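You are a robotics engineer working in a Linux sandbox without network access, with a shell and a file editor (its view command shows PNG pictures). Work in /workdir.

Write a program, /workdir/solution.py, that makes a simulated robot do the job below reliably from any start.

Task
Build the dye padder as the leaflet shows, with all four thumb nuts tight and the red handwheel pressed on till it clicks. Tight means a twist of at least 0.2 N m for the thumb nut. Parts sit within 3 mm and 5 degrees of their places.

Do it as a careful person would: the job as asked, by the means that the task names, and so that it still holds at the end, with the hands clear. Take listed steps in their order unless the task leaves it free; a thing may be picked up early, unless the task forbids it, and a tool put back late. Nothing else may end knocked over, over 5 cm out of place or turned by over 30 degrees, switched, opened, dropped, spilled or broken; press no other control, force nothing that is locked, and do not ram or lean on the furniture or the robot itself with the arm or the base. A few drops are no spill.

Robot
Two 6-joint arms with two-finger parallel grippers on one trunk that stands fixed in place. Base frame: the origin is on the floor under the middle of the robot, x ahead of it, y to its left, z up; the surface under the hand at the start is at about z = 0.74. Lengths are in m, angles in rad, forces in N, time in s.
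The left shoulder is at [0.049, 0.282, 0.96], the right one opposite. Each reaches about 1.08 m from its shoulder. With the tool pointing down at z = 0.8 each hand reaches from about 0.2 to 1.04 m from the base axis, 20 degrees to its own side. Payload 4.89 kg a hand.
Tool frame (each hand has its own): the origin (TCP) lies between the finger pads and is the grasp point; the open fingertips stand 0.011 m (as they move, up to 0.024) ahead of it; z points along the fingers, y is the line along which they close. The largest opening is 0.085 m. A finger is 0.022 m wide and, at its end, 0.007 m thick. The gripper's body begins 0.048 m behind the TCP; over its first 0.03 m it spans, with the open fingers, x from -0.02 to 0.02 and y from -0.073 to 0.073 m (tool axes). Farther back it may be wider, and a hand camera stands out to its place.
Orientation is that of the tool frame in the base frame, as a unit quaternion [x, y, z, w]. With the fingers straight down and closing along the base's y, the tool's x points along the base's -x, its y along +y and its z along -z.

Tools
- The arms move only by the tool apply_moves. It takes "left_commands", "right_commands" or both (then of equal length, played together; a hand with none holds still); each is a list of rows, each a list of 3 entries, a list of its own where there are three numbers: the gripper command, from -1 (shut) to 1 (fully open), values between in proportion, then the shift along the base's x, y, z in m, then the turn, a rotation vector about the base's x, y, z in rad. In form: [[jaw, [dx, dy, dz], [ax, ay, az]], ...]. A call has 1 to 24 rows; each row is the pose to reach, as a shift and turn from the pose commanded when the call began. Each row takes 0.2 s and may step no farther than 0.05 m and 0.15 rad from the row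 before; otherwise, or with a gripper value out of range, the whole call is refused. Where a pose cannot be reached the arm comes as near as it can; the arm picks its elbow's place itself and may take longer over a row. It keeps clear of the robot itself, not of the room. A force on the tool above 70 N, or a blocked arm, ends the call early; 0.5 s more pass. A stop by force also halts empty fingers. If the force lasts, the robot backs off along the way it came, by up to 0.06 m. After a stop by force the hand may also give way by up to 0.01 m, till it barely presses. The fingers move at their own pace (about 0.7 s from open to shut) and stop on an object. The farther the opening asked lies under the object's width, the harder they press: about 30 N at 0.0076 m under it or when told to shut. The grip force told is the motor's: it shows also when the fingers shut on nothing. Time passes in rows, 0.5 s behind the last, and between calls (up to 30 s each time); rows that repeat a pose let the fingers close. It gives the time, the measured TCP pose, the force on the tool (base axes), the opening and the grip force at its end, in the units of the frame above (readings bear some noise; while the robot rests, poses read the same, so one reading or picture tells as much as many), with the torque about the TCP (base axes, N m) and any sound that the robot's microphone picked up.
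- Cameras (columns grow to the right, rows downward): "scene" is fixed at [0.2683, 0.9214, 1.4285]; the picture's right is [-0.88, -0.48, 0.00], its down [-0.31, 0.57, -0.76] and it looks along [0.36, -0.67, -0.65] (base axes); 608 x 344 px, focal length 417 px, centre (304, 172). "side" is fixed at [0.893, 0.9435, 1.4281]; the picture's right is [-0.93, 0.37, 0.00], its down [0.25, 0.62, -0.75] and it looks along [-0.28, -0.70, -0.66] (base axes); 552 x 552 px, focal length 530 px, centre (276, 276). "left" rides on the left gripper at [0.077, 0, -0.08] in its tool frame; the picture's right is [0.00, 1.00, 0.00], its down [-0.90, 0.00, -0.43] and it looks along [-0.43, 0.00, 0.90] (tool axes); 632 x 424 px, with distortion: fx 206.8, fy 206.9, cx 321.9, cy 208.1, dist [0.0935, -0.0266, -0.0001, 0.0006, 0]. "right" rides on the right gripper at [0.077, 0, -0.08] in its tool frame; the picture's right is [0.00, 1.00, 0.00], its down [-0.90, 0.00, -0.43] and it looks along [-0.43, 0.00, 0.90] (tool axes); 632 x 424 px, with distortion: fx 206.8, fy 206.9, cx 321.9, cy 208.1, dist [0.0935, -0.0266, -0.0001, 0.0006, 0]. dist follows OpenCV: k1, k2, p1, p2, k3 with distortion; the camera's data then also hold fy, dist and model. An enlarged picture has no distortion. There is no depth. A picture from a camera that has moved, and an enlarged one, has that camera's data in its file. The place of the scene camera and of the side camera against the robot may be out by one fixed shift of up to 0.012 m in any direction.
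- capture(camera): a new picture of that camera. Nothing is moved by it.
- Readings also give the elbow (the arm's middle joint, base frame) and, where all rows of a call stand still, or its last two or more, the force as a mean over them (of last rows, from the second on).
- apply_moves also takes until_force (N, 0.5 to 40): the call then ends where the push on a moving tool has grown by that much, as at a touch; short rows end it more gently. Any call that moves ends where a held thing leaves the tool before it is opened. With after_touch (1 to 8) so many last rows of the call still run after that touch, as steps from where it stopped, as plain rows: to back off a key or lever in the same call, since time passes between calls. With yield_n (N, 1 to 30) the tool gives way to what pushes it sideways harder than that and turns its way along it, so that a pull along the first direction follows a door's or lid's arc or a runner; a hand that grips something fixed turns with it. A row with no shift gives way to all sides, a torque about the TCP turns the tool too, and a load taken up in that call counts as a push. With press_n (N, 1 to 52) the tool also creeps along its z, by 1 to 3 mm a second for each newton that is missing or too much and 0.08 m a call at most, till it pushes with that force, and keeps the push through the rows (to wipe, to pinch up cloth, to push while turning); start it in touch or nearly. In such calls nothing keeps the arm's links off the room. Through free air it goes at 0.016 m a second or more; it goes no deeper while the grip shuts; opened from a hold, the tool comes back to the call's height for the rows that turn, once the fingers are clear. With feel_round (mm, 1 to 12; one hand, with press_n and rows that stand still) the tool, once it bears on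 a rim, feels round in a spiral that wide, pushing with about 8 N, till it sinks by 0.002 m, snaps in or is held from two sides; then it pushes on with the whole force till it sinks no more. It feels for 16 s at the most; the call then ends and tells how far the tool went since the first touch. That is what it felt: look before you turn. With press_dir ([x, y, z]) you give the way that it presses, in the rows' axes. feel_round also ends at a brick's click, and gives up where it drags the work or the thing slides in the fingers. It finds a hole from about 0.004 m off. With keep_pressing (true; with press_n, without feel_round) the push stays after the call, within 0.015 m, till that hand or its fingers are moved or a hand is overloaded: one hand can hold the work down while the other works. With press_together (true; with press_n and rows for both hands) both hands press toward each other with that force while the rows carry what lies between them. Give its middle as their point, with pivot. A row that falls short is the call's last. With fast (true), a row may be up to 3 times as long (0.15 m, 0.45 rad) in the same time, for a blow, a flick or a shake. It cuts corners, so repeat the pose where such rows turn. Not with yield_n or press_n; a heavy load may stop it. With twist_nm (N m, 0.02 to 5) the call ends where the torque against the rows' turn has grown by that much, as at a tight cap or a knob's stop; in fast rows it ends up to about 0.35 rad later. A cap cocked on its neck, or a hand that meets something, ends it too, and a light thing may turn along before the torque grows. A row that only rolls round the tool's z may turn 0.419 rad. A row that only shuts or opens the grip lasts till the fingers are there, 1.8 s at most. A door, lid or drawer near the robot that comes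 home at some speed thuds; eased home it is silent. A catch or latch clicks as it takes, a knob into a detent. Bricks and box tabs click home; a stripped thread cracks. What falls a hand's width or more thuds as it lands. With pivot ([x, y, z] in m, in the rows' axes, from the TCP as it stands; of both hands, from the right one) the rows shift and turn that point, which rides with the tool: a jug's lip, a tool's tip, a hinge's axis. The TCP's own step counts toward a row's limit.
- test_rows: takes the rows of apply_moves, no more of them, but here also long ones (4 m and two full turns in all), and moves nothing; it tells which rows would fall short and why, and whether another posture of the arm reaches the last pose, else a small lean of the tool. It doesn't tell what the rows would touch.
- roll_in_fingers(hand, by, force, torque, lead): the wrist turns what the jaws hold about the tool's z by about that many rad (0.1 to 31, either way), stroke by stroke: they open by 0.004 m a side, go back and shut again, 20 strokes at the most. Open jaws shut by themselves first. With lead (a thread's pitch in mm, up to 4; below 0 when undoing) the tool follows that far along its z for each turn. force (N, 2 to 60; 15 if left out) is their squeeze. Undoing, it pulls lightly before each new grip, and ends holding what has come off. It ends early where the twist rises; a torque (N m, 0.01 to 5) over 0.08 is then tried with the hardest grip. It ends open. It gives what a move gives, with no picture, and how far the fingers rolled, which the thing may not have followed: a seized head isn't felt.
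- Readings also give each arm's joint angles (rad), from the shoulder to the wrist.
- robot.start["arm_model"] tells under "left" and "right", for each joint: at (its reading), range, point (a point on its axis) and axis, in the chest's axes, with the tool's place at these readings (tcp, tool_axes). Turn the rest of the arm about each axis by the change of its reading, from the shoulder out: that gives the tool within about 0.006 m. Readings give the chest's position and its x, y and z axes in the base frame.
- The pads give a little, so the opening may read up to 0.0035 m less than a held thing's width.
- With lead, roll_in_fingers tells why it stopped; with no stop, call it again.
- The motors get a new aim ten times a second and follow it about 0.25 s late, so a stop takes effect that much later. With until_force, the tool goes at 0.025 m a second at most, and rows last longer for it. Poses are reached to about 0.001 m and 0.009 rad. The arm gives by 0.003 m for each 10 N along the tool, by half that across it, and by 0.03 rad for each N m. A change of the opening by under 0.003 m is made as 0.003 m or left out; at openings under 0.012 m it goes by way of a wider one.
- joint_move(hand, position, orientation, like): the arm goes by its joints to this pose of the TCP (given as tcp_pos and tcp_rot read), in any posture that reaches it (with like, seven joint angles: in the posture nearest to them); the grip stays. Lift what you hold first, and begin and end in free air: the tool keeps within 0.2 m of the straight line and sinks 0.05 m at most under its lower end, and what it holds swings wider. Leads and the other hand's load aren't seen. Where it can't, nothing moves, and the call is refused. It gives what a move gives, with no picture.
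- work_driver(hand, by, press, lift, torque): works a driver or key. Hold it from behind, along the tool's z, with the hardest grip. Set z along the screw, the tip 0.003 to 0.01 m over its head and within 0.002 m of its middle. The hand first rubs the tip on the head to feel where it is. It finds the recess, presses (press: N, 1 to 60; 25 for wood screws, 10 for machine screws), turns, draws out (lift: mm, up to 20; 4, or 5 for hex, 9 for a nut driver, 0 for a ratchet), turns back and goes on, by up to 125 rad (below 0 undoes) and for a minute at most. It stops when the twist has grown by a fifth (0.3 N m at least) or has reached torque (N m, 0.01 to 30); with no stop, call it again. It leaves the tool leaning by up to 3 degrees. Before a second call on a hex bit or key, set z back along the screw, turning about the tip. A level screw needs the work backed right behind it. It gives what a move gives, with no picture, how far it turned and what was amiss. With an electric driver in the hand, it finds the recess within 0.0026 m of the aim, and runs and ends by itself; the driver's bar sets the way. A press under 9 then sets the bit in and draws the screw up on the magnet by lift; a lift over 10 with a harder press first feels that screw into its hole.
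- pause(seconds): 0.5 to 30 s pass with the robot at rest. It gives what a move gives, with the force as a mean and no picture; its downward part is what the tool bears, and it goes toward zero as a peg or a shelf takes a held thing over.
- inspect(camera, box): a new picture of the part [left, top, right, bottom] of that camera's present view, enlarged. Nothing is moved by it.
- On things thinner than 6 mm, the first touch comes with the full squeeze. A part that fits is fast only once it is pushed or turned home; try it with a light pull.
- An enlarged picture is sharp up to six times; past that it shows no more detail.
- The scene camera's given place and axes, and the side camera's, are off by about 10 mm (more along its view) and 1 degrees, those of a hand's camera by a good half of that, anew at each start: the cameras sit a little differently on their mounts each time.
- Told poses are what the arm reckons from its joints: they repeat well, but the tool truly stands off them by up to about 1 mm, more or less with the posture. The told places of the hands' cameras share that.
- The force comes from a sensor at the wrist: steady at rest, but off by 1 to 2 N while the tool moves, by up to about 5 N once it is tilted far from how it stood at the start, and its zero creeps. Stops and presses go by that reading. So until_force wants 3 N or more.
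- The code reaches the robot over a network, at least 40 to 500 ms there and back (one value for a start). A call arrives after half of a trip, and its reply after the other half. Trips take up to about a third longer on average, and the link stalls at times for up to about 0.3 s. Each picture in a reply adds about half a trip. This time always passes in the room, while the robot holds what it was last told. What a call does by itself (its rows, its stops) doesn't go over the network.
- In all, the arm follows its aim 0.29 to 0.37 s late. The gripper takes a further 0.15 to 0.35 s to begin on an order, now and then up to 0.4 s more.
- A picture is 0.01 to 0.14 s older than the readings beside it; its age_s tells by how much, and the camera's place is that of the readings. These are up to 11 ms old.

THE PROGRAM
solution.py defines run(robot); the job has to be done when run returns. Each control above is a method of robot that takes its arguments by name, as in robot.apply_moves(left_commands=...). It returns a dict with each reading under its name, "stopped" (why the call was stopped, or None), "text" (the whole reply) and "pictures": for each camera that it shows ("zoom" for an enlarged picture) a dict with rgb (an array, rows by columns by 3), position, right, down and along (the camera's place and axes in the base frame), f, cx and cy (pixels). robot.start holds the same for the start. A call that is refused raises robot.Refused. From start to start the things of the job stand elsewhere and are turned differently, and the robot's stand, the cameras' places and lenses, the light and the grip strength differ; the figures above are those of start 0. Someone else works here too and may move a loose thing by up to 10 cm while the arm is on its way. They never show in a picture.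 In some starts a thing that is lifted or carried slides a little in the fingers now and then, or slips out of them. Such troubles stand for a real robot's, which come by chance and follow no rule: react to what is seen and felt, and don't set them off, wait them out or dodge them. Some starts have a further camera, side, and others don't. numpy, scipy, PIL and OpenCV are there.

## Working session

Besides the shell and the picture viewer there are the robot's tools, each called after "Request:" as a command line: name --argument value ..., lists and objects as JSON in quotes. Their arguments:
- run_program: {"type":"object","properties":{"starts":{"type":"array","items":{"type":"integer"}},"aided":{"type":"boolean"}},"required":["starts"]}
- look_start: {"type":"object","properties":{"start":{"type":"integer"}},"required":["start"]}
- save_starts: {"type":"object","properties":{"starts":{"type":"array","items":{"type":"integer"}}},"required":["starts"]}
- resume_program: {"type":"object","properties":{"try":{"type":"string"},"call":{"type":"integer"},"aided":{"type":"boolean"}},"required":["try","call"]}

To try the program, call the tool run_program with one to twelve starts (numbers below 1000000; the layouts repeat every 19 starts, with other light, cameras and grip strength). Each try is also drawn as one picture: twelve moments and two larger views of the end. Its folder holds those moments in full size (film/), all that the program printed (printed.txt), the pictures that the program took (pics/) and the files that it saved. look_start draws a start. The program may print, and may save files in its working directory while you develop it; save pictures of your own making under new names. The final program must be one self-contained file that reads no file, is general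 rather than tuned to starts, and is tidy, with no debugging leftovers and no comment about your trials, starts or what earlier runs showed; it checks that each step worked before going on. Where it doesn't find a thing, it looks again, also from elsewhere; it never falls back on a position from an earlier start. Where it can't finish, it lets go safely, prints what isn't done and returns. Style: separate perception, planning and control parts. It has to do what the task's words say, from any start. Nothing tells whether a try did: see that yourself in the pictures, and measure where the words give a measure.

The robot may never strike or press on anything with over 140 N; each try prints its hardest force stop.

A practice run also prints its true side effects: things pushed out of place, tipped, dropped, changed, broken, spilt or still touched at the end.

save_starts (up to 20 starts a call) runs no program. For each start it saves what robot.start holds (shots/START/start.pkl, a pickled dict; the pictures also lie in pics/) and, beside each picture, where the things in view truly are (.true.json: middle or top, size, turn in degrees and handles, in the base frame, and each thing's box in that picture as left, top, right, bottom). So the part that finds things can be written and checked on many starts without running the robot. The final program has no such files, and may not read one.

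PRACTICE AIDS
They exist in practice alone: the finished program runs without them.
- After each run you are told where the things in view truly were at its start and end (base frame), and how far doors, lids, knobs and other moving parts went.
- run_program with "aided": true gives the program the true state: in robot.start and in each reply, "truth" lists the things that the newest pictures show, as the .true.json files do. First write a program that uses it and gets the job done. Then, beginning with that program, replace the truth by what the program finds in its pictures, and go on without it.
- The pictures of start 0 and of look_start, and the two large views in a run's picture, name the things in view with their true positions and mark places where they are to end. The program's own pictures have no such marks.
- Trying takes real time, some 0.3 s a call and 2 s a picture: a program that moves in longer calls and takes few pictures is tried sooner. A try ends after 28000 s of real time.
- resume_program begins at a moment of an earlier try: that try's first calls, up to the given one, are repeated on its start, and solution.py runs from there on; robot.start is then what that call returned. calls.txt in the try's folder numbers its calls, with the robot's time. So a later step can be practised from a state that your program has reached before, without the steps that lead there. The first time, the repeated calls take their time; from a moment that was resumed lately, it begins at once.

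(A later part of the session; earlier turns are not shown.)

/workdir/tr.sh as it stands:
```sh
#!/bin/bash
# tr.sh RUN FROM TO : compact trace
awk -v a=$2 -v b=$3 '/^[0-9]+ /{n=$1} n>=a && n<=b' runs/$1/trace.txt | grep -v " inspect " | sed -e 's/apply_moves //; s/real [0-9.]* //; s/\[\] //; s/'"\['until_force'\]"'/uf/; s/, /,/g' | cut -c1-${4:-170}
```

Request:
run_program --starts '[190,191,192,193,194,197,200,201,203,205,206,207]'

```text
start 190: the program ran to its end; ended at 2139 s after 751 calls; force stops 0; side effects: none; picture: runs/022_start190/film.png
truly, at the start (base frame, m): padder base middle [0.585, 0.236, 0.81], turned 58.0 degrees; dye trough middle [0.829, 0.609, 0.759], turned 177.0 degrees; dip bar middle [0.746, 0.461, 0.754], turned 90.0 degrees; bottom bearing block middle [0.791, 0.095, 0.75], turned -91.0 degrees; bottom bearing block middle [0.666, -0.198, 0.766], turned -144.0 degrees; double bearing block middle [0.755, -0.04, 0.768], turned -113.0 degrees; double bearing block middle [0.768, -0.089, 0.768], turned -90.0 degrees; cap bearing block middle [0.768, -0.139, 0.757], turned -90.0 degrees; cap bearing block middle [0.768, -0.189, 0.757], turned -90.0 degrees; black roller middle [0.639, 0.539, 0.77], turned -180.0 degrees; orange roller middle [0.572, 0.55, 0.77], turned 180.0 degrees; spring buffer middle [0.723, 0.061, 0.758], turned 73.0 degrees; spring buffer middle [0.558, 0.06, 0.758], turned 127.0 degrees; spring buffer middle [0.627, 0.049, 0.758], turned -85.0 degrees; spring buffer middle [0.78, 0.009, 0.758], turned -158.0 degrees; thumb nut middle [0.552, -0.036, 0.755], turned 73.0 degrees
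truly, at the end (base frame, m): padder base middle [0.419, 0.192, 0.81], turned 2.0 degrees; dye trough middle [0.42, 0.186, 0.764], turned 2.0 degrees; dip bar middle [0.421, 0.156, 0.768], turned 92.0 degrees; bottom bearing block middle [0.504, 0.212, 0.77], turned -179.0 degrees; bottom bearing block middle [0.334, 0.207, 0.77], turned 2.0 degrees; double bearing block middle [0.334, 0.207, 0.808], turned -178.0 degrees; double bearing block middle [0.504, 0.212, 0.808], turned -178.0 degrees; cap bearing block middle [0.504, 0.212, 0.837], turned 2.0 degrees; cap bearing block middle [0.334, 0.208, 0.837], turned -178.0 degrees; black roller middle [0.428, 0.21, 0.788], turned -88.0 degrees; orange roller middle [0.42, 0.21, 0.828], turned 92.0 degrees; spring buffer middle [0.335, 0.179, 0.856], turned 79.0 degrees; spring buffer middle [0.505, 0.185, 0.856], turned 130.0 degrees; spring buffer middle [0.333, 0.235, 0.856], turned -55.0 degrees; spring buffer middle [0.503, 0.24, 0.856], turned -136.0 degrees; thumb nut middle [0.503, 0.24, 0.873], turned 69.0 degrees
filled 19 calls 751 robot 2138 real 4839

start 191: the program ran to its end; ended at 2361 s after 866 calls; force stops 0; side effects: none; picture: runs/022_start191/film.png
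truly, at the start (base frame, m): padder base middle [0.626, 0.236, 0.81], turned -91.0 degrees; dye trough middle [0.76, 0.654, 0.759], turned -135.0 degrees; dip bar middle [0.703, 0.441, 0.754], turned 96.0 degrees; bottom bearing block middle [0.496, 0.064, 0.758], turned 125.0 degrees; bottom bearing block middle [0.721, -0.005, 0.766], turned -87.0 degrees; double bearing block middle [0.724, -0.055, 0.768], turned -87.0 degrees; double bearing block middle [0.726, -0.105, 0.768], turned -87.0 degrees; cap bearing block middle [0.621, -0.188, 0.758], turned -11.0 degrees; cap bearing block middle [0.731, -0.205, 0.757], turned -87.0 degrees; black roller middle [0.588, 0.508, 0.77], turned -174.0 degrees; orange roller middle [0.521, 0.511, 0.77], turned -174.0 degrees; spring buffer middle [0.485, -0.136, 0.749], turned -88.0 degrees; spring buffer middle [0.575, -0.106, 0.758], turned 42.0 degrees; spring buffer middle [0.631, 0.045, 0.758], turned -39.0 degrees; spring buffer middle [0.529, -0.067, 0.758], turned -105.0 degrees; thumb nut middle [0.633, -0.004, 0.755], turned 117.0 degrees
truly, at the end (base frame, m): padder base middle [0.407, 0.217, 0.81], turned 2.0 degrees; dye trough middle [0.407, 0.211, 0.764], turned 3.0 degrees; dip bar middle [0.409, 0.181, 0.768], turned 93.0 degrees; bottom bearing block middle [0.321, 0.231, 0.77], turned 2.0 degrees; bottom bearing block middle [0.491, 0.238, 0.77], turned -177.0 degrees; double bearing block middle [0.32, 0.231, 0.808], turned -178.0 degrees; double bearing block middle [0.491, 0.238, 0.808], turned -178.0 degrees; cap bearing block middle [0.491, 0.239, 0.837], turned 2.0 degrees; cap bearing block middle [0.321, 0.231, 0.837], turned -177.0 degrees; black roller middle [0.415, 0.235, 0.788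], turned -88.0 degrees; orange roller middle [0.406, 0.235, 0.828], turned 92.0 degrees; spring buffer middle [0.322, 0.203, 0.856], turned -16.0 degrees; spring buffer middle [0.492, 0.21, 0.856], turned 65.0 degrees; spring buffer middle [0.32, 0.259, 0.856], turned -40.0 degrees; spring buffer middle [0.49, 0.266, 0.856], turned -90.0 degrees; thumb nut middle [0.492, 0.21, 0.873], turned 119.0 degrees
470 10 Setback: the fingers did not close on the spring buffer.
filled 19 calls 866 robot 2361 real 5122

start 192: the program ran to its end; ended at 2702 s after 1028 calls; force stops 0; side effects: none; picture: runs/022_start192/film.png
truly, at the start (base frame, m): padder base middle [0.586, 0.287, 0.81], turned 127.0 degrees; dye trough middle [0.778, 0.677, 0.76], turned -179.0 degrees; dip bar middle [0.746, 0.511, 0.754], turned 90.0 degrees; bottom bearing block middle [0.768, 0.105, 0.766], turned -90.0 degrees; bottom bearing block middle [0.768, 0.055, 0.766], turned -90.0 degrees; double bearing block middle [0.768, 0.005, 0.768], turned -90.0 degrees; double bearing block middle [0.768, -0.045, 0.768], turned -90.0 degrees; cap bearing block middle [0.768, -0.095, 0.757], turned -90.0 degrees; cap bearing block middle [0.689, -0.184, 0.75], turned -86.0 degrees; black roller middle [0.639, 0.589, 0.77], turned -180.0 degrees; orange roller middle [0.572, 0.6, 0.77], turned -180.0 degrees; spring buffer middle [0.65, -0.067, 0.758], turned -144.0 degrees; spring buffer middle [0.602, 0.078, 0.758], turned -117.0 degrees; spring buffer middle [0.534, -0.001, 0.749], turned 91.0 degrees; spring buffer middle [0.704, -0.051, 0.758], turned -173.0 degrees; thumb nut middle [0.668, 0.085, 0.755], turned -90.0 degrees
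truly, at the end (base frame, m): padder base middle [0.419, 0.273, 0.81], turned 162.0 degrees; dye trough middle [0.422, 0.28, 0.764], turned 162.0 degrees; dip bar middle [0.431, 0.309, 0.768], turned 72.0 degrees; bottom bearing block middle [0.333, 0.283, 0.77], turned -18.0 degrees; bottom bearing block middle [0.495, 0.23, 0.77], turned -18.0 degrees; double bearing block middle [0.333, 0.283, 0.808], turned -18.0 degrees; double bearing block middle [0.495, 0.23, 0.808], turned -18.0 degrees; cap bearing block middle [0.333, 0.283, 0.837], turned 162.0 degrees; cap bearing block middle [0.494, 0.231, 0.837], turned -18.0 degrees; black roller middle [0.405, 0.26, 0.788], turned -108.0 degrees; orange roller middle [0.413, 0.257, 0.828], turned 72.0 degrees; spring buffer middle [0.503, 0.257, 0.856], turned -169.0 degrees; spring buffer middle [0.342, 0.31, 0.856], turned -79.0 degrees; spring buffer middle [0.324, 0.257, 0.856], turned 14.0 degrees; spring buffer middle [0.486, 0.203, 0.856], turned -151.0 degrees; thumb nut middle [0.324, 0.256, 0.873], turned -101.0 degrees
776 18 Setback: the handwheel slipped out of the fingers.
870 18 Setback: the right arm fell short.
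871 18 Setback: the handwheel slipped out of the fingers.
filled 19 calls 1028 robot 2702 real 5447

start 193: the program ran to its end; ended at 2419 s after 1171 calls; force stops 0; side effects: none; picture: runs/022_start193/film.png
truly, at the start (base frame, m): padder base middle [0.607, 0.27, 0.81], turned -21.0 degrees; dye trough middle [0.789, 0.646, 0.76], turned 87.0 degrees; dip bar middle [0.761, 0.458, 0.754], turned 89.0 degrees; bottom bearing block middle [0.757, 0.068, 0.766], turned -86.0 degrees; bottom bearing block middle [0.791, 0.0, 0.766], turned -18.0 degrees; double bearing block middle [0.621, -0.132, 0.768], turned -11.0 degrees; double bearing block middle [0.556, -0.075, 0.768], turned -168.0 degrees; cap bearing block middle [0.748, -0.104, 0.757], turned 164.0 degrees; cap bearing block middle [0.784, -0.224, 0.75], turned -88.0 degrees; black roller middle [0.654, 0.538, 0.77], turned 179.0 degrees; orange roller middle [0.587, 0.549, 0.77], turned 179.0 degrees; spring buffer middle [0.542, 0.055, 0.758], turned -176.0 degrees; spring buffer middle [0.679, 0.07, 0.758], turned 39.0 degrees; spring buffer middle [0.621, -0.058, 0.758], turned -41.0 degrees; spring buffer middle [0.804, -0.07, 0.758], turned -14.0 degrees; thumb nut middle [0.617, 0.082, 0.75], turned 172.0 degrees
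truly, at the end (base frame, m): padder base middle [0.415, -0.061, 0.81], turned 76.0 degrees; dye trough middle [0.422, -0.063, 0.764], turned 76.0 degrees; dip bar middle [0.451, -0.07, 0.768], turned 167.0 degrees; bottom bearing block middle [0.379, -0.14, 0.77], turned -104.0 degrees; bottom bearing block middle [0.418, 0.026, 0.77], turned 77.0 degrees; double bearing block middle [0.378, -0.14, 0.808], turned -104.0 degrees; double bearing block middle [0.418, 0.026, 0.808], turned 77.0 degrees; cap bearing block middle [0.378, -0.14, 0.837], turned 76.0 degrees; cap bearing block middle [0.418, 0.026, 0.837], turned 77.0 degrees; black roller middle [0.4, -0.048, 0.788], turned -14.0 degrees; orange roller middle [0.399, -0.057, 0.828], turned -14.0 degrees; spring buffer middle [0.445, 0.019, 0.856], turned -164.0 degrees; spring buffer middle [0.391, 0.032, 0.856], turned 57.0 degrees; spring buffer middle [0.351, -0.133, 0.856], turned -29.0 degrees; spring buffer middle [0.405, -0.146, 0.856], turned 4.0 degrees; thumb nut middle [0.391, 0.032, 0.873], turned 101.0 degrees
303 5 Setback: the double block slipped out of the fingers.
772 14 Setback: the thumb nut slipped out of the fingers.
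967 16 Setback: the thumb nut slipped out of the fingers.
filled 19 calls 1171 robot 2419 real 5299

start 194: the program ran to its end; ended at 2585 s after 1253 calls; force stops 0; side effects: none; picture: runs/022_start194/film.png
truly, at the start (base frame, m): padder base middle [0.812, 0.305, 0.81], turned -98.0 degrees; dye trough middle [0.899, 0.677, 0.76], turned -58.0 degrees; dip bar middle [0.846, 0.503, 0.754], turned 96.0 degrees; bottom bearing block middle [0.884, 0.129, 0.766], turned 21.0 degrees; bottom bearing block middle [0.876, 0.065, 0.766], turned -89.0 degrees; double bearing block middle [0.877, 0.015, 0.768], turned -89.0 degrees; double bearing block middle [0.878, -0.035, 0.768], turned -89.0 degrees; cap bearing block middle [0.88, -0.085, 0.757], turned -89.0 degrees; cap bearing block middle [0.881, -0.135, 0.757], turned -89.0 degrees; black roller middle [0.732, 0.571, 0.77], turned -174.0 degrees; orange roller middle [0.664, 0.575, 0.77], turned -174.0 degrees; spring buffer middle [0.752, 0.034, 0.758], turned -149.0 degrees; spring buffer middle [0.642, 0.125, 0.75], turned 171.0 degrees; spring buffer middle [0.667, 0.001, 0.758], turned 94.0 degrees; spring buffer middle [0.828, 0.099, 0.758], turned -149.0 degrees; thumb nut middle [0.804, 0.019, 0.755], turned -71.0 degrees
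truly, at the end (base frame, m): padder base middle [0.522, 0.105, 0.81], turned -103.0 degrees; dye trough middle [0.516, 0.106, 0.764], turned -103.0 degrees; dip bar middle [0.487, 0.113, 0.768], turned -13.0 degrees; bottom bearing block middle [0.558, 0.184, 0.77], turned 77.0 degrees; bottom bearing block middle [0.52, 0.018, 0.77], turned -103.0 degrees; double bearing block middle [0.519, 0.018, 0.808], turned -103.0 degrees; double bearing block middle [0.558, 0.184, 0.808], turned -103.0 degrees; cap bearing block middle [0.52, 0.018, 0.837], turned -103.0 degrees; cap bearing block middle [0.557, 0.184, 0.837], turned 76.0 degrees; black roller middle [0.537, 0.091, 0.788], turned 167.0 degrees; orange roller middle [0.538, 0.101, 0.828], turned -13.0 degrees; spring buffer middle [0.585, 0.178, 0.856], turned -124.0 degrees; spring buffer middle [0.547, 0.012, 0.856], turned 152.0 degrees; spring buffer middle [0.531, 0.19, 0.856], turned 114.0 degrees; spring buffer middle [0.493, 0.024, 0.856], turned -160.0 degrees; thumb nut middle [0.585, 0.178, 0.873], turned -90.0 degrees
624 14 Setback: the thumb nut slipped out of the fingers.
907 17 Setback: no thumb nut is to be had.
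994 17 Setback: no thumb nut is to be had.
1080 17 Setback: no thumb nut is to be had.
1166 17 Setback: no thumb nut is to be had.
1252 17 Setback: no thumb nut is to be had.
filled 17 calls 1253 robot 2585 real 5630

start 197: the program ran to its end; ended at 1696 s after 947 calls; force stops 0; side effects: none; picture: runs/022_start197/film.png
truly, at the start (base frame, m): padder base middle [0.595, 0.257, 0.81], turned -33.0 degrees; dye trough middle [0.77, 0.663, 0.76], turned -165.0 degrees; dip bar middle [0.696, 0.461, 0.754], turned 90.0 degrees; bottom bearing block middle [0.718, 0.055, 0.766], turned -90.0 degrees; bottom bearing block middle [0.718, 0.005, 0.766], turned -90.0 degrees; double bearing block middle [0.718, -0.045, 0.768], turned -90.0 degrees; double bearing block middle [0.63, -0.078, 0.768], turned -176.0 degrees; cap bearing block middle [0.718, -0.145, 0.757], turned -90.0 degrees; cap bearing block middle [0.718, -0.195, 0.757], turned -90.0 degrees; black roller middle [0.589, 0.539, 0.77], turned 180.0 degrees; orange roller middle [0.522, 0.55, 0.77], turned -180.0 degrees; spring buffer middle [0.528, 0.092, 0.749], turned 6.0 degrees; spring buffer middle [0.477, 0.01, 0.749], turned -85.0 degrees; spring buffer middle [0.523, -0.096, 0.758], turned 79.0 degrees; spring buffer middle [0.474, -0.112, 0.749], turned -84.0 degrees; thumb nut middle [0.598, 0.065, 0.755], turned 127.0 degrees
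truly, at the end (base frame, m): padder base middle [0.421, 0.193, 0.81], turned 18.0 degrees; dye trough middle [0.423, 0.187, 0.764], turned 19.0 degrees; dip bar middle [0.433, 0.159, 0.768], turned 109.0 degrees; bottom bearing block middle [0.335, 0.183, 0.77], turned -161.0 degrees; bottom bearing block middle [0.496, 0.237, 0.77], turned -162.0 degrees; double bearing block middle [0.335, 0.183, 0.808], turned -162.0 degrees; double bearing block middle [0.496, 0.237, 0.808], turned -162.0 degrees; cap bearing block middle [0.496, 0.237, 0.837], turned -162.0 degrees; cap bearing block middle [0.335, 0.183, 0.837], turned -161.0 degrees; black roller middle [0.426, 0.213, 0.788], turned -72.0 degrees; orange roller middle [0.416, 0.21, 0.828], turned 108.0 degrees; spring buffer middle [0.344, 0.157, 0.856], turned -59.0 degrees; spring buffer middle [0.326, 0.21, 0.856], turned 106.0 degrees; spring buffer middle [0.505, 0.21, 0.856], turned 95.0 degrees; spring buffer middle [0.74, -1.167, 0.13], turned 152.0 degrees; thumb nut middle [0.582, 0.039, 0.755], turned 123.0 degrees
485 11 Setback: the right arm was held up: stopped in row 1 (right hand): the held thing left the tool; the commanded pose is now the measured one.
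626 13 Setback: no spring buffer is to be had.
706 13 Setback: no spring buffer is to be had.
786 13 Setback: no spring buffer is to be had.
866 13 Setback: no spring buffer is to be had.
946 13 Setback: no spring buffer is to be had.
filled 13 calls 947 robot 1696 real 3012

start 200: the program ran to its end; ended at 1850 s after 1033 calls; force stops 0; side effects: none; picture: runs/022_start200/film.png
truly, at the start (base frame, m): padder base middle [0.628, 0.253, 0.81], turned 85.0 degrees; dye trough middle [0.872, 0.663, 0.76], turned 126.0 degrees; dip bar middle [0.8, 0.459, 0.754], turned 88.0 degrees; bottom bearing block middle [0.819, 0.099, 0.75], turned -127.0 degrees; bottom bearing block middle [0.801, -0.017, 0.766], turned 125.0 degrees; double bearing block middle [0.775, -0.221, 0.767], turned 21.0 degrees; double bearing block middle [0.818, -0.095, 0.768], turned -90.0 degrees; cap bearing block middle [0.868, -0.154, 0.756], turned -93.0 degrees; cap bearing block middle [0.855, -0.219, 0.755], turned 133.0 degrees; black roller middle [0.696, 0.542, 0.77], turned 178.0 degrees; orange roller middle [0.629, 0.555, 0.77], turned 178.0 degrees; spring buffer middle [0.675, -0.006, 0.758], turned -92.0 degrees; spring buffer middle [0.584, 0.089, 0.749], turned 36.0 degrees; spring buffer middle [0.709, 0.005, 0.758], turned 8.0 degrees; spring buffer middle [0.867, -0.01, 0.758], turned 65.0 degrees; thumb nut middle [0.589, 0.013, 0.748], turned -14.0 degrees
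truly, at the end (base frame, m): padder base middle [0.472, 0.227, 0.81], turned 155.0 degrees; dye trough middle [0.474, 0.233, 0.764], turned 155.0 degrees; dip bar middle [0.487, 0.261, 0.768], turned 65.0 degrees; bottom bearing block middle [0.387, 0.248, 0.77], turned -25.0 degrees; bottom bearing block middle [0.541, 0.175, 0.77], turned 154.0 degrees; double bearing block middle [0.541, 0.175, 0.808], turned 155.0 degrees; double bearing block middle [0.387, 0.248, 0.808], turned -25.0 degrees; cap bearing block middle [0.387, 0.248, 0.837], turned -25.0 degrees; cap bearing block middle [0.541, 0.175, 0.837], turned 155.0 degrees; black roller middle [0.454, 0.216, 0.788], turned 65.0 degrees; orange roller middle [0.466, 0.211, 0.828], turned 65.0 degrees; spring buffer middle [0.529, 0.149, 0.856], turned -80.0 degrees; spring buffer middle [0.378, 0.225, 0.884], turned 68.0 degrees; spring buffer middle [0.399, 0.272, 0.856], turned 32.0 degrees; spring buffer middle [0.553, 0.201, 0.856], turned 78.0 degrees; thumb nut middle [0.589, 0.013, 0.748], turned -14.0 degrees
529 9 MENDED
664 13 Setback: the spring buffer does not sit in its place.
756 13 Setback: no spring buffer is to be had.
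848 13 Setback: no spring buffer is to be had.
940 13 Setback: no spring buffer is to be had.
1032 13 Setback: no spring buffer is to be had.
filled 13 calls 1033 robot 1850 real 3256

start 201: the program ran to its end; ended at 2466 s after 1402 calls; force stops 0; side effects: none; picture: runs/022_start201/film.png
truly, at the start (base frame, m): padder base middle [0.699, 0.279, 0.81], turned -108.0 degrees; dye trough middle [0.86, 0.665, 0.76], turned 1.0 degrees; dip bar middle [0.836, 0.504, 0.754], turned 86.0 degrees; bottom bearing block middle [0.812, 0.11, 0.766], turned -128.0 degrees; bottom bearing block middle [0.727, -0.029, 0.766], turned 176.0 degrees; double bearing block middle [0.789, -0.089, 0.768], turned -178.0 degrees; double bearing block middle [0.883, -0.04, 0.768], turned -98.0 degrees; cap bearing block middle [0.868, -0.095, 0.757], turned -90.0 degrees; cap bearing block middle [0.868, -0.145, 0.757], turned -90.0 degrees; black roller middle [0.734, 0.59, 0.77], turned 176.0 degrees; orange roller middle [0.668, 0.604, 0.77], turned 176.0 degrees; spring buffer middle [0.639, -0.067, 0.75], turned 7.0 degrees; spring buffer middle [0.634, 0.111, 0.749], turned 91.0 degrees; spring buffer middle [0.89, 0.049, 0.758], turned 15.0 degrees; spring buffer middle [0.689, -0.02, 0.758], turned -136.0 degrees; thumb nut middle [0.641, 0.034, 0.75], turned -80.0 degrees
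truly, at the end (base frame, m): 
635 14 Setback: the thumb nut slipped out of the fingers.
729 14 Setback: the thumb nut slipped out of the fingers.
913 16 Setback: the thumb nut slipped out of the fingers.
1056 17 Setback: no thumb nut is to be had.
1143 17 Setback: no thumb nut is to be had.
1229 17 Setback: no thumb nut is to be had.
1315 17 Setback: no thumb nut is to be had.
1401 17 Setback: no thumb nut is to be had.
filled 17 calls 1402 robot 2466 real 5103

start 203: the program ran to its end; ended at 2142 s after 798 calls; force stops 0; side effects: none; picture: runs/022_start203/film.png
truly, at the start (base frame, m): padder base middle [0.567, 0.307, 0.81], turned -32.0 degrees; dye trough middle [0.736, 0.671, 0.76], turned -64.0 degrees; dip bar middle [0.702, 0.504, 0.754], turned 92.0 degrees; bottom bearing block middle [0.716, 0.106, 0.766], turned -89.0 degrees; bottom bearing block middle [0.717, 0.056, 0.766], turned -89.0 degrees; double bearing block middle [0.718, 0.006, 0.768], turned -89.0 degrees; double bearing block middle [0.719, -0.044, 0.768], turned -89.0 degrees; cap bearing block middle [0.718, -0.109, 0.757], turned -69.0 degrees; cap bearing block middle [0.69, -0.182, 0.75], turned -4.0 degrees; black roller middle [0.592, 0.58, 0.77], turned -178.0 degrees; orange roller middle [0.525, 0.589, 0.77], turned -178.0 degrees; spring buffer middle [0.557, 0.064, 0.758], turned 148.0 degrees; spring buffer middle [0.576, -0.005, 0.758], turned -64.0 degrees; spring buffer middle [0.479, 0.072, 0.749], turned 94.0 degrees; spring buffer middle [0.531, -0.011, 0.758], turned 18.0 degrees; thumb nut middle [0.64, 0.08, 0.755], turned -133.0 degrees
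truly, at the end (base frame, m): padder base middle [0.404, 0.198, 0.81], turned 29.0 degrees; dye trough middle [0.407, 0.193, 0.764], turned 29.0 degrees; dip bar middle [0.422, 0.167, 0.768], turned 119.0 degrees; bottom bearing block middle [0.469, 0.255, 0.77], turned -151.0 degrees; bottom bearing block middle [0.321, 0.172, 0.77], turned -150.0 degrees; double bearing block middle [0.469, 0.255, 0.808], turned -151.0 degrees; double bearing block middle [0.321, 0.172, 0.808], turned -151.0 degrees; cap bearing block middle [0.321, 0.172, 0.837], turned 29.0 degrees; cap bearing block middle [0.469, 0.255, 0.837], turned 29.0 degrees; black roller middle [0.403, 0.218, 0.788], turned -61.0 degrees; orange roller middle [0.396, 0.214, 0.828], turned 119.0 degrees; spring buffer middle [0.308, 0.196, 0.856], turned 102.0 degrees; spring buffer middle [0.335, 0.147, 0.856], turned -71.0 degrees; spring buffer middle [0.456, 0.279, 0.856], turned -153.0 degrees; spring buffer middle [0.484, 0.231, 0.856], turned -13.0 degrees; thumb nut middle [0.483, 0.231, 0.873], turned -127.0 degrees
filled 19 calls 798 robot 2142 real 4488

start 205: the program ran to its end; ended at 1866 s after 1025 calls; force stops 0; side effects: none; picture: runs/022_start205/film.png
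truly, at the start (base frame, m): padder base middle [0.516, 0.275, 0.81], turned 151.0 degrees; dye trough middle [0.764, 0.733, 0.758], turned 126.0 degrees; dip bar middle [0.708, 0.485, 0.754], turned 96.0 degrees; bottom bearing block middle [0.718, 0.09, 0.766], turned -93.0 degrees; bottom bearing block middle [0.716, 0.04, 0.766], turned -93.0 degrees; double bearing block middle [0.713, -0.01, 0.768], turned -93.0 degrees; double bearing block middle [0.711, -0.06, 0.768], turned -93.0 degrees; cap bearing block middle [0.708, -0.11, 0.757], turned -93.0 degrees; cap bearing block middle [0.749, -0.168, 0.757], turned -104.0 degrees; black roller middle [0.593, 0.551, 0.77], turned -174.0 degrees; orange roller middle [0.525, 0.554, 0.77], turned -174.0 degrees; spring buffer middle [0.643, 0.129, 0.749], turned 177.0 degrees; spring buffer middle [0.513, 0.078, 0.758], turned 142.0 degrees; spring buffer middle [0.48, 0.02, 0.749], turned 91.0 degrees; spring buffer middle [0.508, 0.002, 0.758], turned 49.0 degrees; thumb nut middle [0.575, 0.076, 0.755], turned -151.0 degrees
truly, at the end (base frame, m): padder base middle [0.421, 0.268, 0.81], turned 148.0 degrees; dye trough middle [0.425, 0.273, 0.764], turned 148.0 degrees; dip bar middle [0.442, 0.299, 0.768], turned 57.0 degrees; bottom bearing block middle [0.484, 0.208, 0.77], turned -32.0 degrees; bottom bearing block middle [0.34, 0.299, 0.77], turned 148.0 degrees; double bearing block middle [0.34, 0.299, 0.808], turned 148.0 degrees; double bearing block middle [0.484, 0.208, 0.808], turned -33.0 degrees; cap bearing block middle [0.341, 0.299, 0.837], turned 148.0 degrees; cap bearing block middle [0.483, 0.208, 0.837], turned 147.0 degrees; black roller middle [0.403, 0.259, 0.788], turned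 58.0 degrees; orange roller middle [0.412, 0.253, 0.828], turned 58.0 degrees; spring buffer middle [0.469, 0.184, 0.856], turned -121.0 degrees; spring buffer middle [0.356, 0.323, 0.856], turned 169.0 degrees; spring buffer middle [0.498, 0.231, 0.856], turned 11.0 degrees; spring buffer middle [0.325, 0.275, 0.856], turned 81.0 degrees; thumb nut middle [0.575, 0.076, 0.755], turned -151.0 degrees
452 10 Setback: the spring buffer is no longer where it was seen.
655 13 MENDED
757 16 Setback: the right arm fell short.
758 16 Setback: the thumb nut slipped out of the fingers.
846 16 Setback: the thumb nut can't be gripped again.
932 16 Setback: the thumb nut can't be gripped again.
1024 16 Setback: the thumb nut can't be gripped again.
filled 16 calls 1025 robot 1866 real 3686

start 206: the program ran to its end; ended at 1984 s after 826 calls; force stops 0; side effects: none; picture: runs/022_start206/film.png
truly, at the start (base frame, m): padder base middle [0.532, 0.145, 0.81], turned 132.0 degrees; dye trough middle [0.746, 0.561, 0.76], turned 87.0 degrees; dip bar middle [0.7, 0.343, 0.754], turned 90.0 degrees; bottom bearing block middle [0.607, -0.16, 0.766], turned -84.0 degrees; bottom bearing block middle [0.726, -0.094, 0.766], turned -95.0 degrees; double bearing block middle [0.722, -0.144, 0.768], turned -95.0 degrees; double bearing block middle [0.717, -0.194, 0.768], turned -95.0 degrees; cap bearing block middle [0.713, -0.244, 0.757], turned -95.0 degrees; cap bearing block middle [0.725, -0.314, 0.756], turned 46.0 degrees; black roller middle [0.593, 0.423, 0.77], turned 180.0 degrees; orange roller middle [0.526, 0.433, 0.77], turned 180.0 degrees; spring buffer middle [0.572, -0.266, 0.758], turned 125.0 degrees; spring buffer middle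 [0.502, -0.189, 0.758], turned 143.0 degrees; spring buffer middle [0.578, -0.075, 0.758], turned -118.0 degrees; spring buffer middle [0.77, -0.046, 0.758], turned 171.0 degrees; thumb nut middle [0.647, -0.054, 0.755], turned 103.0 degrees
truly, at the end (base frame, m): padder base middle [0.532, 0.145, 0.81], turned 132.0 degrees; dye trough middle [0.537, 0.149, 0.764], turned 132.0 degrees; dip bar middle [0.56, 0.169, 0.768], turned 42.0 degrees; bottom bearing block middle [0.577, 0.07, 0.77], turned -48.0 degrees; bottom bearing block middle [0.462, 0.196, 0.77], turned -48.0 degrees; double bearing block middle [0.577, 0.07, 0.808], turned -48.0 degrees; double bearing block middle [0.462, 0.196, 0.808], turned -48.0 degrees; cap bearing block middle [0.462, 0.196, 0.837], turned -48.0 degrees; cap bearing block middle [0.577, 0.07, 0.837], turned -48.0 degrees; black roller middle [0.513, 0.14, 0.788], turned 42.0 degrees; orange roller middle [0.519, 0.133, 0.828], turned 42.0 degrees; spring buffer middle [0.555, 0.051, 0.856], turned 150.0 degrees; spring buffer middle [0.598, 0.089, 0.856], turned 164.0 degrees; spring buffer middle [0.483, 0.214, 0.856], turned -100.0 degrees; spring buffer middle [0.442, 0.177, 0.856], turned 173.0 degrees; thumb nut middle [0.483, 0.215, 0.873], turned 113.0 degrees
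586 15 Setback: the thumb nut is no longer where it was seen.
filled 19 calls 826 robot 1984 real 4256

start 207: the program ran to its end; ended at 2325 s after 1166 calls; force stops 0; side effects: none; picture: runs/022_start207/film.png
truly, at the start (base frame, m): padder base middle [0.642, 0.169, 0.81], turned -94.0 degrees; dye trough middle [0.89, 0.59, 0.76], turned -143.0 degrees; dip bar middle [0.859, 0.356, 0.754], turned 92.0 degrees; bottom bearing block middle [0.9, -0.037, 0.766], turned 121.0 degrees; bottom bearing block middle [0.868, -0.095, 0.766], turned -90.0 degrees; double bearing block middle [0.868, -0.145, 0.768], turned -90.0 degrees; double bearing block middle [0.712, -0.05, 0.768], turned -29.0 degrees; cap bearing block middle [0.868, -0.245, 0.757], turned -90.0 degrees; cap bearing block middle [0.845, -0.302, 0.757], turned 131.0 degrees; black roller middle [0.749, 0.431, 0.77], turned -178.0 degrees; orange roller middle [0.681, 0.439, 0.77], turned -178.0 degrees; spring buffer middle [0.766, -0.047, 0.758], turned -81.0 degrees; spring buffer middle [0.792, -0.142, 0.758], turned 71.0 degrees; spring buffer middle [0.649, -0.155, 0.758], turned -34.0 degrees; spring buffer middle [0.625, -0.286, 0.749], turned -94.0 degrees; thumb nut middle [0.821, -0.02, 0.75], turned -30.0 degrees
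truly, at the end (base frame, m): padder base middle [0.552, 0.087, 0.81], turned -130.0 degrees; dye trough middle [0.548, 0.092, 0.764], turned -130.0 degrees; dip bar middle [0.525, 0.111, 0.768], turned 140.0 degrees; bottom bearing block middle [0.511, 0.011, 0.77], turned -130.0 degrees; bottom bearing block middle [0.621, 0.142, 0.77], turned -130.0 degrees; double bearing block middle [0.511, 0.011, 0.808], turned -130.0 degrees; double bearing block middle [0.621, 0.141, 0.808], turned -130.0 degrees; cap bearing block middle [0.511, 0.011, 0.837], turned -131.0 degrees; cap bearing block middle [0.621, 0.141, 0.837], turned -130.0 degrees; black roller middle [0.559, 0.068, 0.788], turned 140.0 degrees; orange roller middle [0.567, 0.076, 0.828], turned 140.0 degrees; spring buffer middle [0.532, -0.007, 0.856], turned -132.0 degrees; spring buffer middle [0.489, 0.029, 0.856], turned 96.0 degrees; spring buffer middle [0.642, 0.123, 0.856], turned -2.0 degrees; spring buffer middle [0.599, 0.159, 0.856], turned 111.0 degrees; thumb nut middle [0.599, 0.159, 0.873], turned -101.0 degrees
585 14 Setback: the thumb nut slipped out of the fingers.
821 17 Setback: no thumb nut is to be had.
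907 17 Setback: no thumb nut is to be had.
993 17 Setback: no thumb nut is to be had.
1079 17 Setback: no thumb nut is to be had.
1165 17 Setback: no thumb nut is to be had.
filled 17 calls 1166 robot 2325 real 4757
```

```bash
cd /workdir; cat > f.sh <<'E'
#!/bin/bash
./tr.sh $1 $2 $3 ${4:-130} | grep -v "^  File\|^    \|Traceback\|run_path\|CHECKP\|^$\|^During" | sed -e "s/\['press_n','feel_round','press_dir'\]/FR/; s/t=[0-9.]* //"
E
chmod +x f.sh; echo 194; ./f.sh 022_start194 612 624; echo 207; ./f.sh 022_start207 577 585; echo 201; ./f.sh 022_start201 629 635; ./f.sh 022_start201 725 729;  ./f.sh 022_start201 909 913; echo 193; ./f.sh 022_start193 767 772; ./f.sh 022_start193 962 967
```

```text
194
612 right 19 F[0.0,-1.2,1.4] M[0.17,-0.02,0.01] w0.0851 g0.0 p[0.8628,-0.0886,0.8182]  
614 right 3 F[0.0,-1.2,1.1] M[0.19,0.0,0.03] w0.0851 g0.1 p[0.8174,-0.163,0.815]  
616 right 3 F[-0.3,-1.7,1.3] M[0.24,-0.04,0.04] w0.0851 g0.0 p[0.8845,-0.2193,0.8181]  
  refind thumb nut 0.82 seen 1.00 moved [  0.4  -0.2   0.6 -14.4  -8.3  -8.6]
  refind thumb nut 0.47 seen 1.00 moved [  0.9  -0.3  -1.5 499.2 -80.6 107. ]
  refind thumb nut 0.82 seen 1.00 moved [-0.  -0.  -0.  -1.   2.8  3. ]
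618 right 1 F[0.5,-1.4,1.0] M[0.21,0.08,0.03] w0.034 g0.1 p[0.8844,-0.2189,0.8181]  
619 right 22 F[0.6,-1.4,1.8] M[0.01,0.08,0.03] w0.034 g0.1 p[0.8135,-0.1962,0.8052]  
620 right 14 uf F[0.2,-1.1,1.6] M[-0.03,0.04,0.01] w0.034 g0.0 p[0.8132,-0.1754,0.7712]  
621 right 1 F[0.4,-1.1,1.4] M[-0.02,0.06,0.03] w0.0253 g35.4 p[0.8132,-0.1755,0.7712]  
622 right 2 F[0.6,-1.1,1.5] M[-0.03,0.08,0.04] w0.0253 g35.8 p[0.8132,-0.1755,0.7712]  
623 right 6 F[0.3,-1.1,0.4] M[0.04,0.04,0.0] w0.0253 g35.7 p[0.813,-0.1753,0.8114]  
624 right 24 F[0.1,-1.1,1.9] M[0.11,0.1,0.08] w0.0 g28.9 p[0.4869,-0.1374,0.8102] {'stopped': 'stopped in row 24 (right h
Setback: the thumb nut slipped out of the fingers.
207
578 right 3 F[1.5,0.3,0.0] M[-0.05,0.19,-0.01] w0.0851 g0.0 p[0.7159,-0.139,0.8189]  
  refind thumb nut 0.86 seen 1.00 moved [  0.5   0.9  -0.1 -11.1  29.8  -0.2]
  refind thumb nut 0.43 seen 1.00 moved [   0.2    0.8   -1.   132.2 -339.3  -13.5]
  refind thumb nut 0.86 seen 1.00 moved [ 0.  -0.  -0.   0.5  0.7  0.8]
580 right 1 F[0.3,0.0,-0.4] M[-0.01,0.01,-0.01] w0.034 g0.1 p[0.7161,-0.1381,0.8188]  
581 right 6 F[1.5,0.8,-1.6] M[-0.1,0.01,0.03] w0.034 g0.2 p[0.6069,-0.1044,0.805]  
582 right 14 uf F[1.8,0.8,-1.8] M[-0.1,0.04,0.03] w0.034 g0.1 p[0.6269,-0.097,0.7706]  
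583 right 1 F[1.7,0.7,-1.5] M[-0.08,0.03,0.05] w0.0252 g35.2 p[0.6269,-0.0971,0.7706]  
584 right 2 F[2.3,1.0,-1.3] M[-0.11,0.11,0.04] w0.0252 g34.5 p[0.6269,-0.0971,0.7706]  
585 right 6 F[1.5,0.5,-1.6] M[-0.07,0.02,0.03] w0.0 g27.9 p[0.6268,-0.097,0.8113] {'stopped': 'stopped in row 6 (right ha
Setback: the thumb nut slipped out of the fingers.
201
  refind thumb nut 0.82 seen 1.00 moved [-0.5  0.4  1.2 10.1  0.5  0. ]
  refind thumb nut 0.83 seen 1.00 moved [-0.  -0.   0.1 -4.6  5.4  0.1]
630 left 1 F[0.4,0.5,0.2] M[-0.06,0.08,0.0] w0.0336 g0.1 p[0.5059,-0.1189,0.8129]  
631 left 4 F[0.5,-0.2,0.1] M[0.05,0.09,0.01] w0.0336 g0.1 p[0.4924,-0.0292,0.8088]  
632 left 14 uf F[0.5,0.3,0.5] M[-0.01,0.09,0.01] w0.0336 g0.0 p[0.4924,-0.0292,0.7685]  
633 left 1 F[0.5,0.8,0.4] M[-0.06,0.07,0.01] w0.0253 g40.3 p[0.4924,-0.0291,0.7686]  
634 left 2 F[0.4,0.4,0.4] M[0.01,0.05,0.01] w0.0253 g39.7 p[0.4924,-0.0291,0.7686]  
635 left 6 F[0.2,0.6,0.3] M[-0.04,0.05,-0.02] w0.0 g32.6 p[0.4921,-0.0292,0.8082] {'stopped': 'stopped in row 6 (left han
Setback: the thumb nut slipped out of the fingers.
725 right 14 uf F[-0.5,-0.2,2.0] M[-0.12,-0.06,-0.01] w0.034 g0.1 p[0.7731,-0.18,0.7716]  
726 right 1 F[-0.1,0.2,2.7] M[-0.15,-0.05,0.01] w0.0253 g39.6 p[0.7731,-0.18,0.7718]  
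727 right 2 F[-0.3,0.5,2.6] M[-0.17,-0.06,-0.01] w0.0253 g39.9 p[0.7731,-0.18,0.7718]  
728 right 6 F[-0.5,0.5,0.9] M[-0.17,-0.06,-0.02] w0.0253 g39.6 p[0.7731,-0.181,0.8112]  
729 right 24 F[0.0,0.5,1.5] M[-0.17,-0.02,0.01] w0.0 g32.3 p[0.7519,-0.1751,0.8416] {'stopped': 'stopped in row 4 (right 
Setback: the thumb nut slipped out of the fingers.
909 left 14 uf F[0.5,0.0,0.7] M[0.0,0.11,-0.01] w0.0336 g0.0 p[0.4984,0.0048,0.767]  
910 left 1 F[0.9,0.2,1.8] M[-0.04,0.17,-0.01] w0.026 g39.6 p[0.4984,0.0048,0.7672]  
911 left 2 F[0.6,0.0,1.6] M[-0.01,0.12,-0.01] w0.026 g39.7 p[0.4984,0.0048,0.7672]  
912 left 6 F[0.1,0.4,0.0] M[-0.06,0.05,-0.04] w0.026 g39.8 p[0.4983,0.0047,0.8072]  
913 left 4 F[0.8,0.3,0.4] M[-0.04,0.16,-0.01] w0.0 g32.5 p[0.4938,-0.023,0.8071] {'stopped': 'stopped in row 3 (left hand
Setback: the thumb nut slipped out of the fingers.
193
767 right 4 F[1.0,-1.7,-0.7] M[0.24,0.16,0.01] w0.0336 g0.1 p[0.7,-0.1631,0.8159]  
768 right 14 uf F[-0.4,-1.2,-0.4] M[0.15,-0.04,0.0] w0.0336 g0.0 p[0.6999,-0.1641,0.776]  
769 right 1 F[-0.6,-1.3,-0.3] M[0.16,-0.07,0.01] w0.0253 g30.6 p[0.6999,-0.1641,0.7759]  
770 right 2 F[-0.4,-1.1,0.0] M[0.13,-0.02,0.02] w0.0253 g31.1 p[0.6999,-0.1641,0.7759]  
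771 right 6 F[0.4,-1.7,-1.6] M[0.23,0.08,0.0] w0.0253 g31.0 p[0.6998,-0.1641,0.8161]  
772 right 14 F[0.4,-1.5,-0.9] M[0.21,0.07,0.0] w0.0 g25.0 p[0.4986,-0.1522,0.9237] {'stopped': 'stopped in row 9 (right h
Setback: the thumb nut slipped out of the fingers.
962 left 1 F[-1.0,0.4,0.2] M[-0.05,-0.13,0.02] w0.0336 g0.0 p[0.4615,0.1225,0.8128]  
963 left 6 F[-0.5,0.0,-0.3] M[0.02,-0.08,0.0] w0.0336 g0.1 p[0.3879,0.1739,0.8086]  
964 left 14 uf F[-0.2,0.0,0.4] M[0.01,-0.03,0.03] w0.0336 g0.0 p[0.3872,0.1744,0.7683]  
965 left 1 F[-0.4,0.2,0.3] M[0.0,-0.05,0.03] w0.0256 g31.2 p[0.3872,0.1744,0.7682]  
966 left 2 F[-0.6,0.6,0.5] M[-0.06,-0.08,0.03] w0.0256 g31.2 p[0.3872,0.1744,0.7682]  
967 left 6 F[-0.7,0.2,-0.3] M[-0.01,-0.11,0.0] w0.0 g25.1 p[0.3873,0.1743,0.8049] {'stopped': 'stopped in row 5 (left han
Setback: the thumb nut slipped out of the fingers.
```

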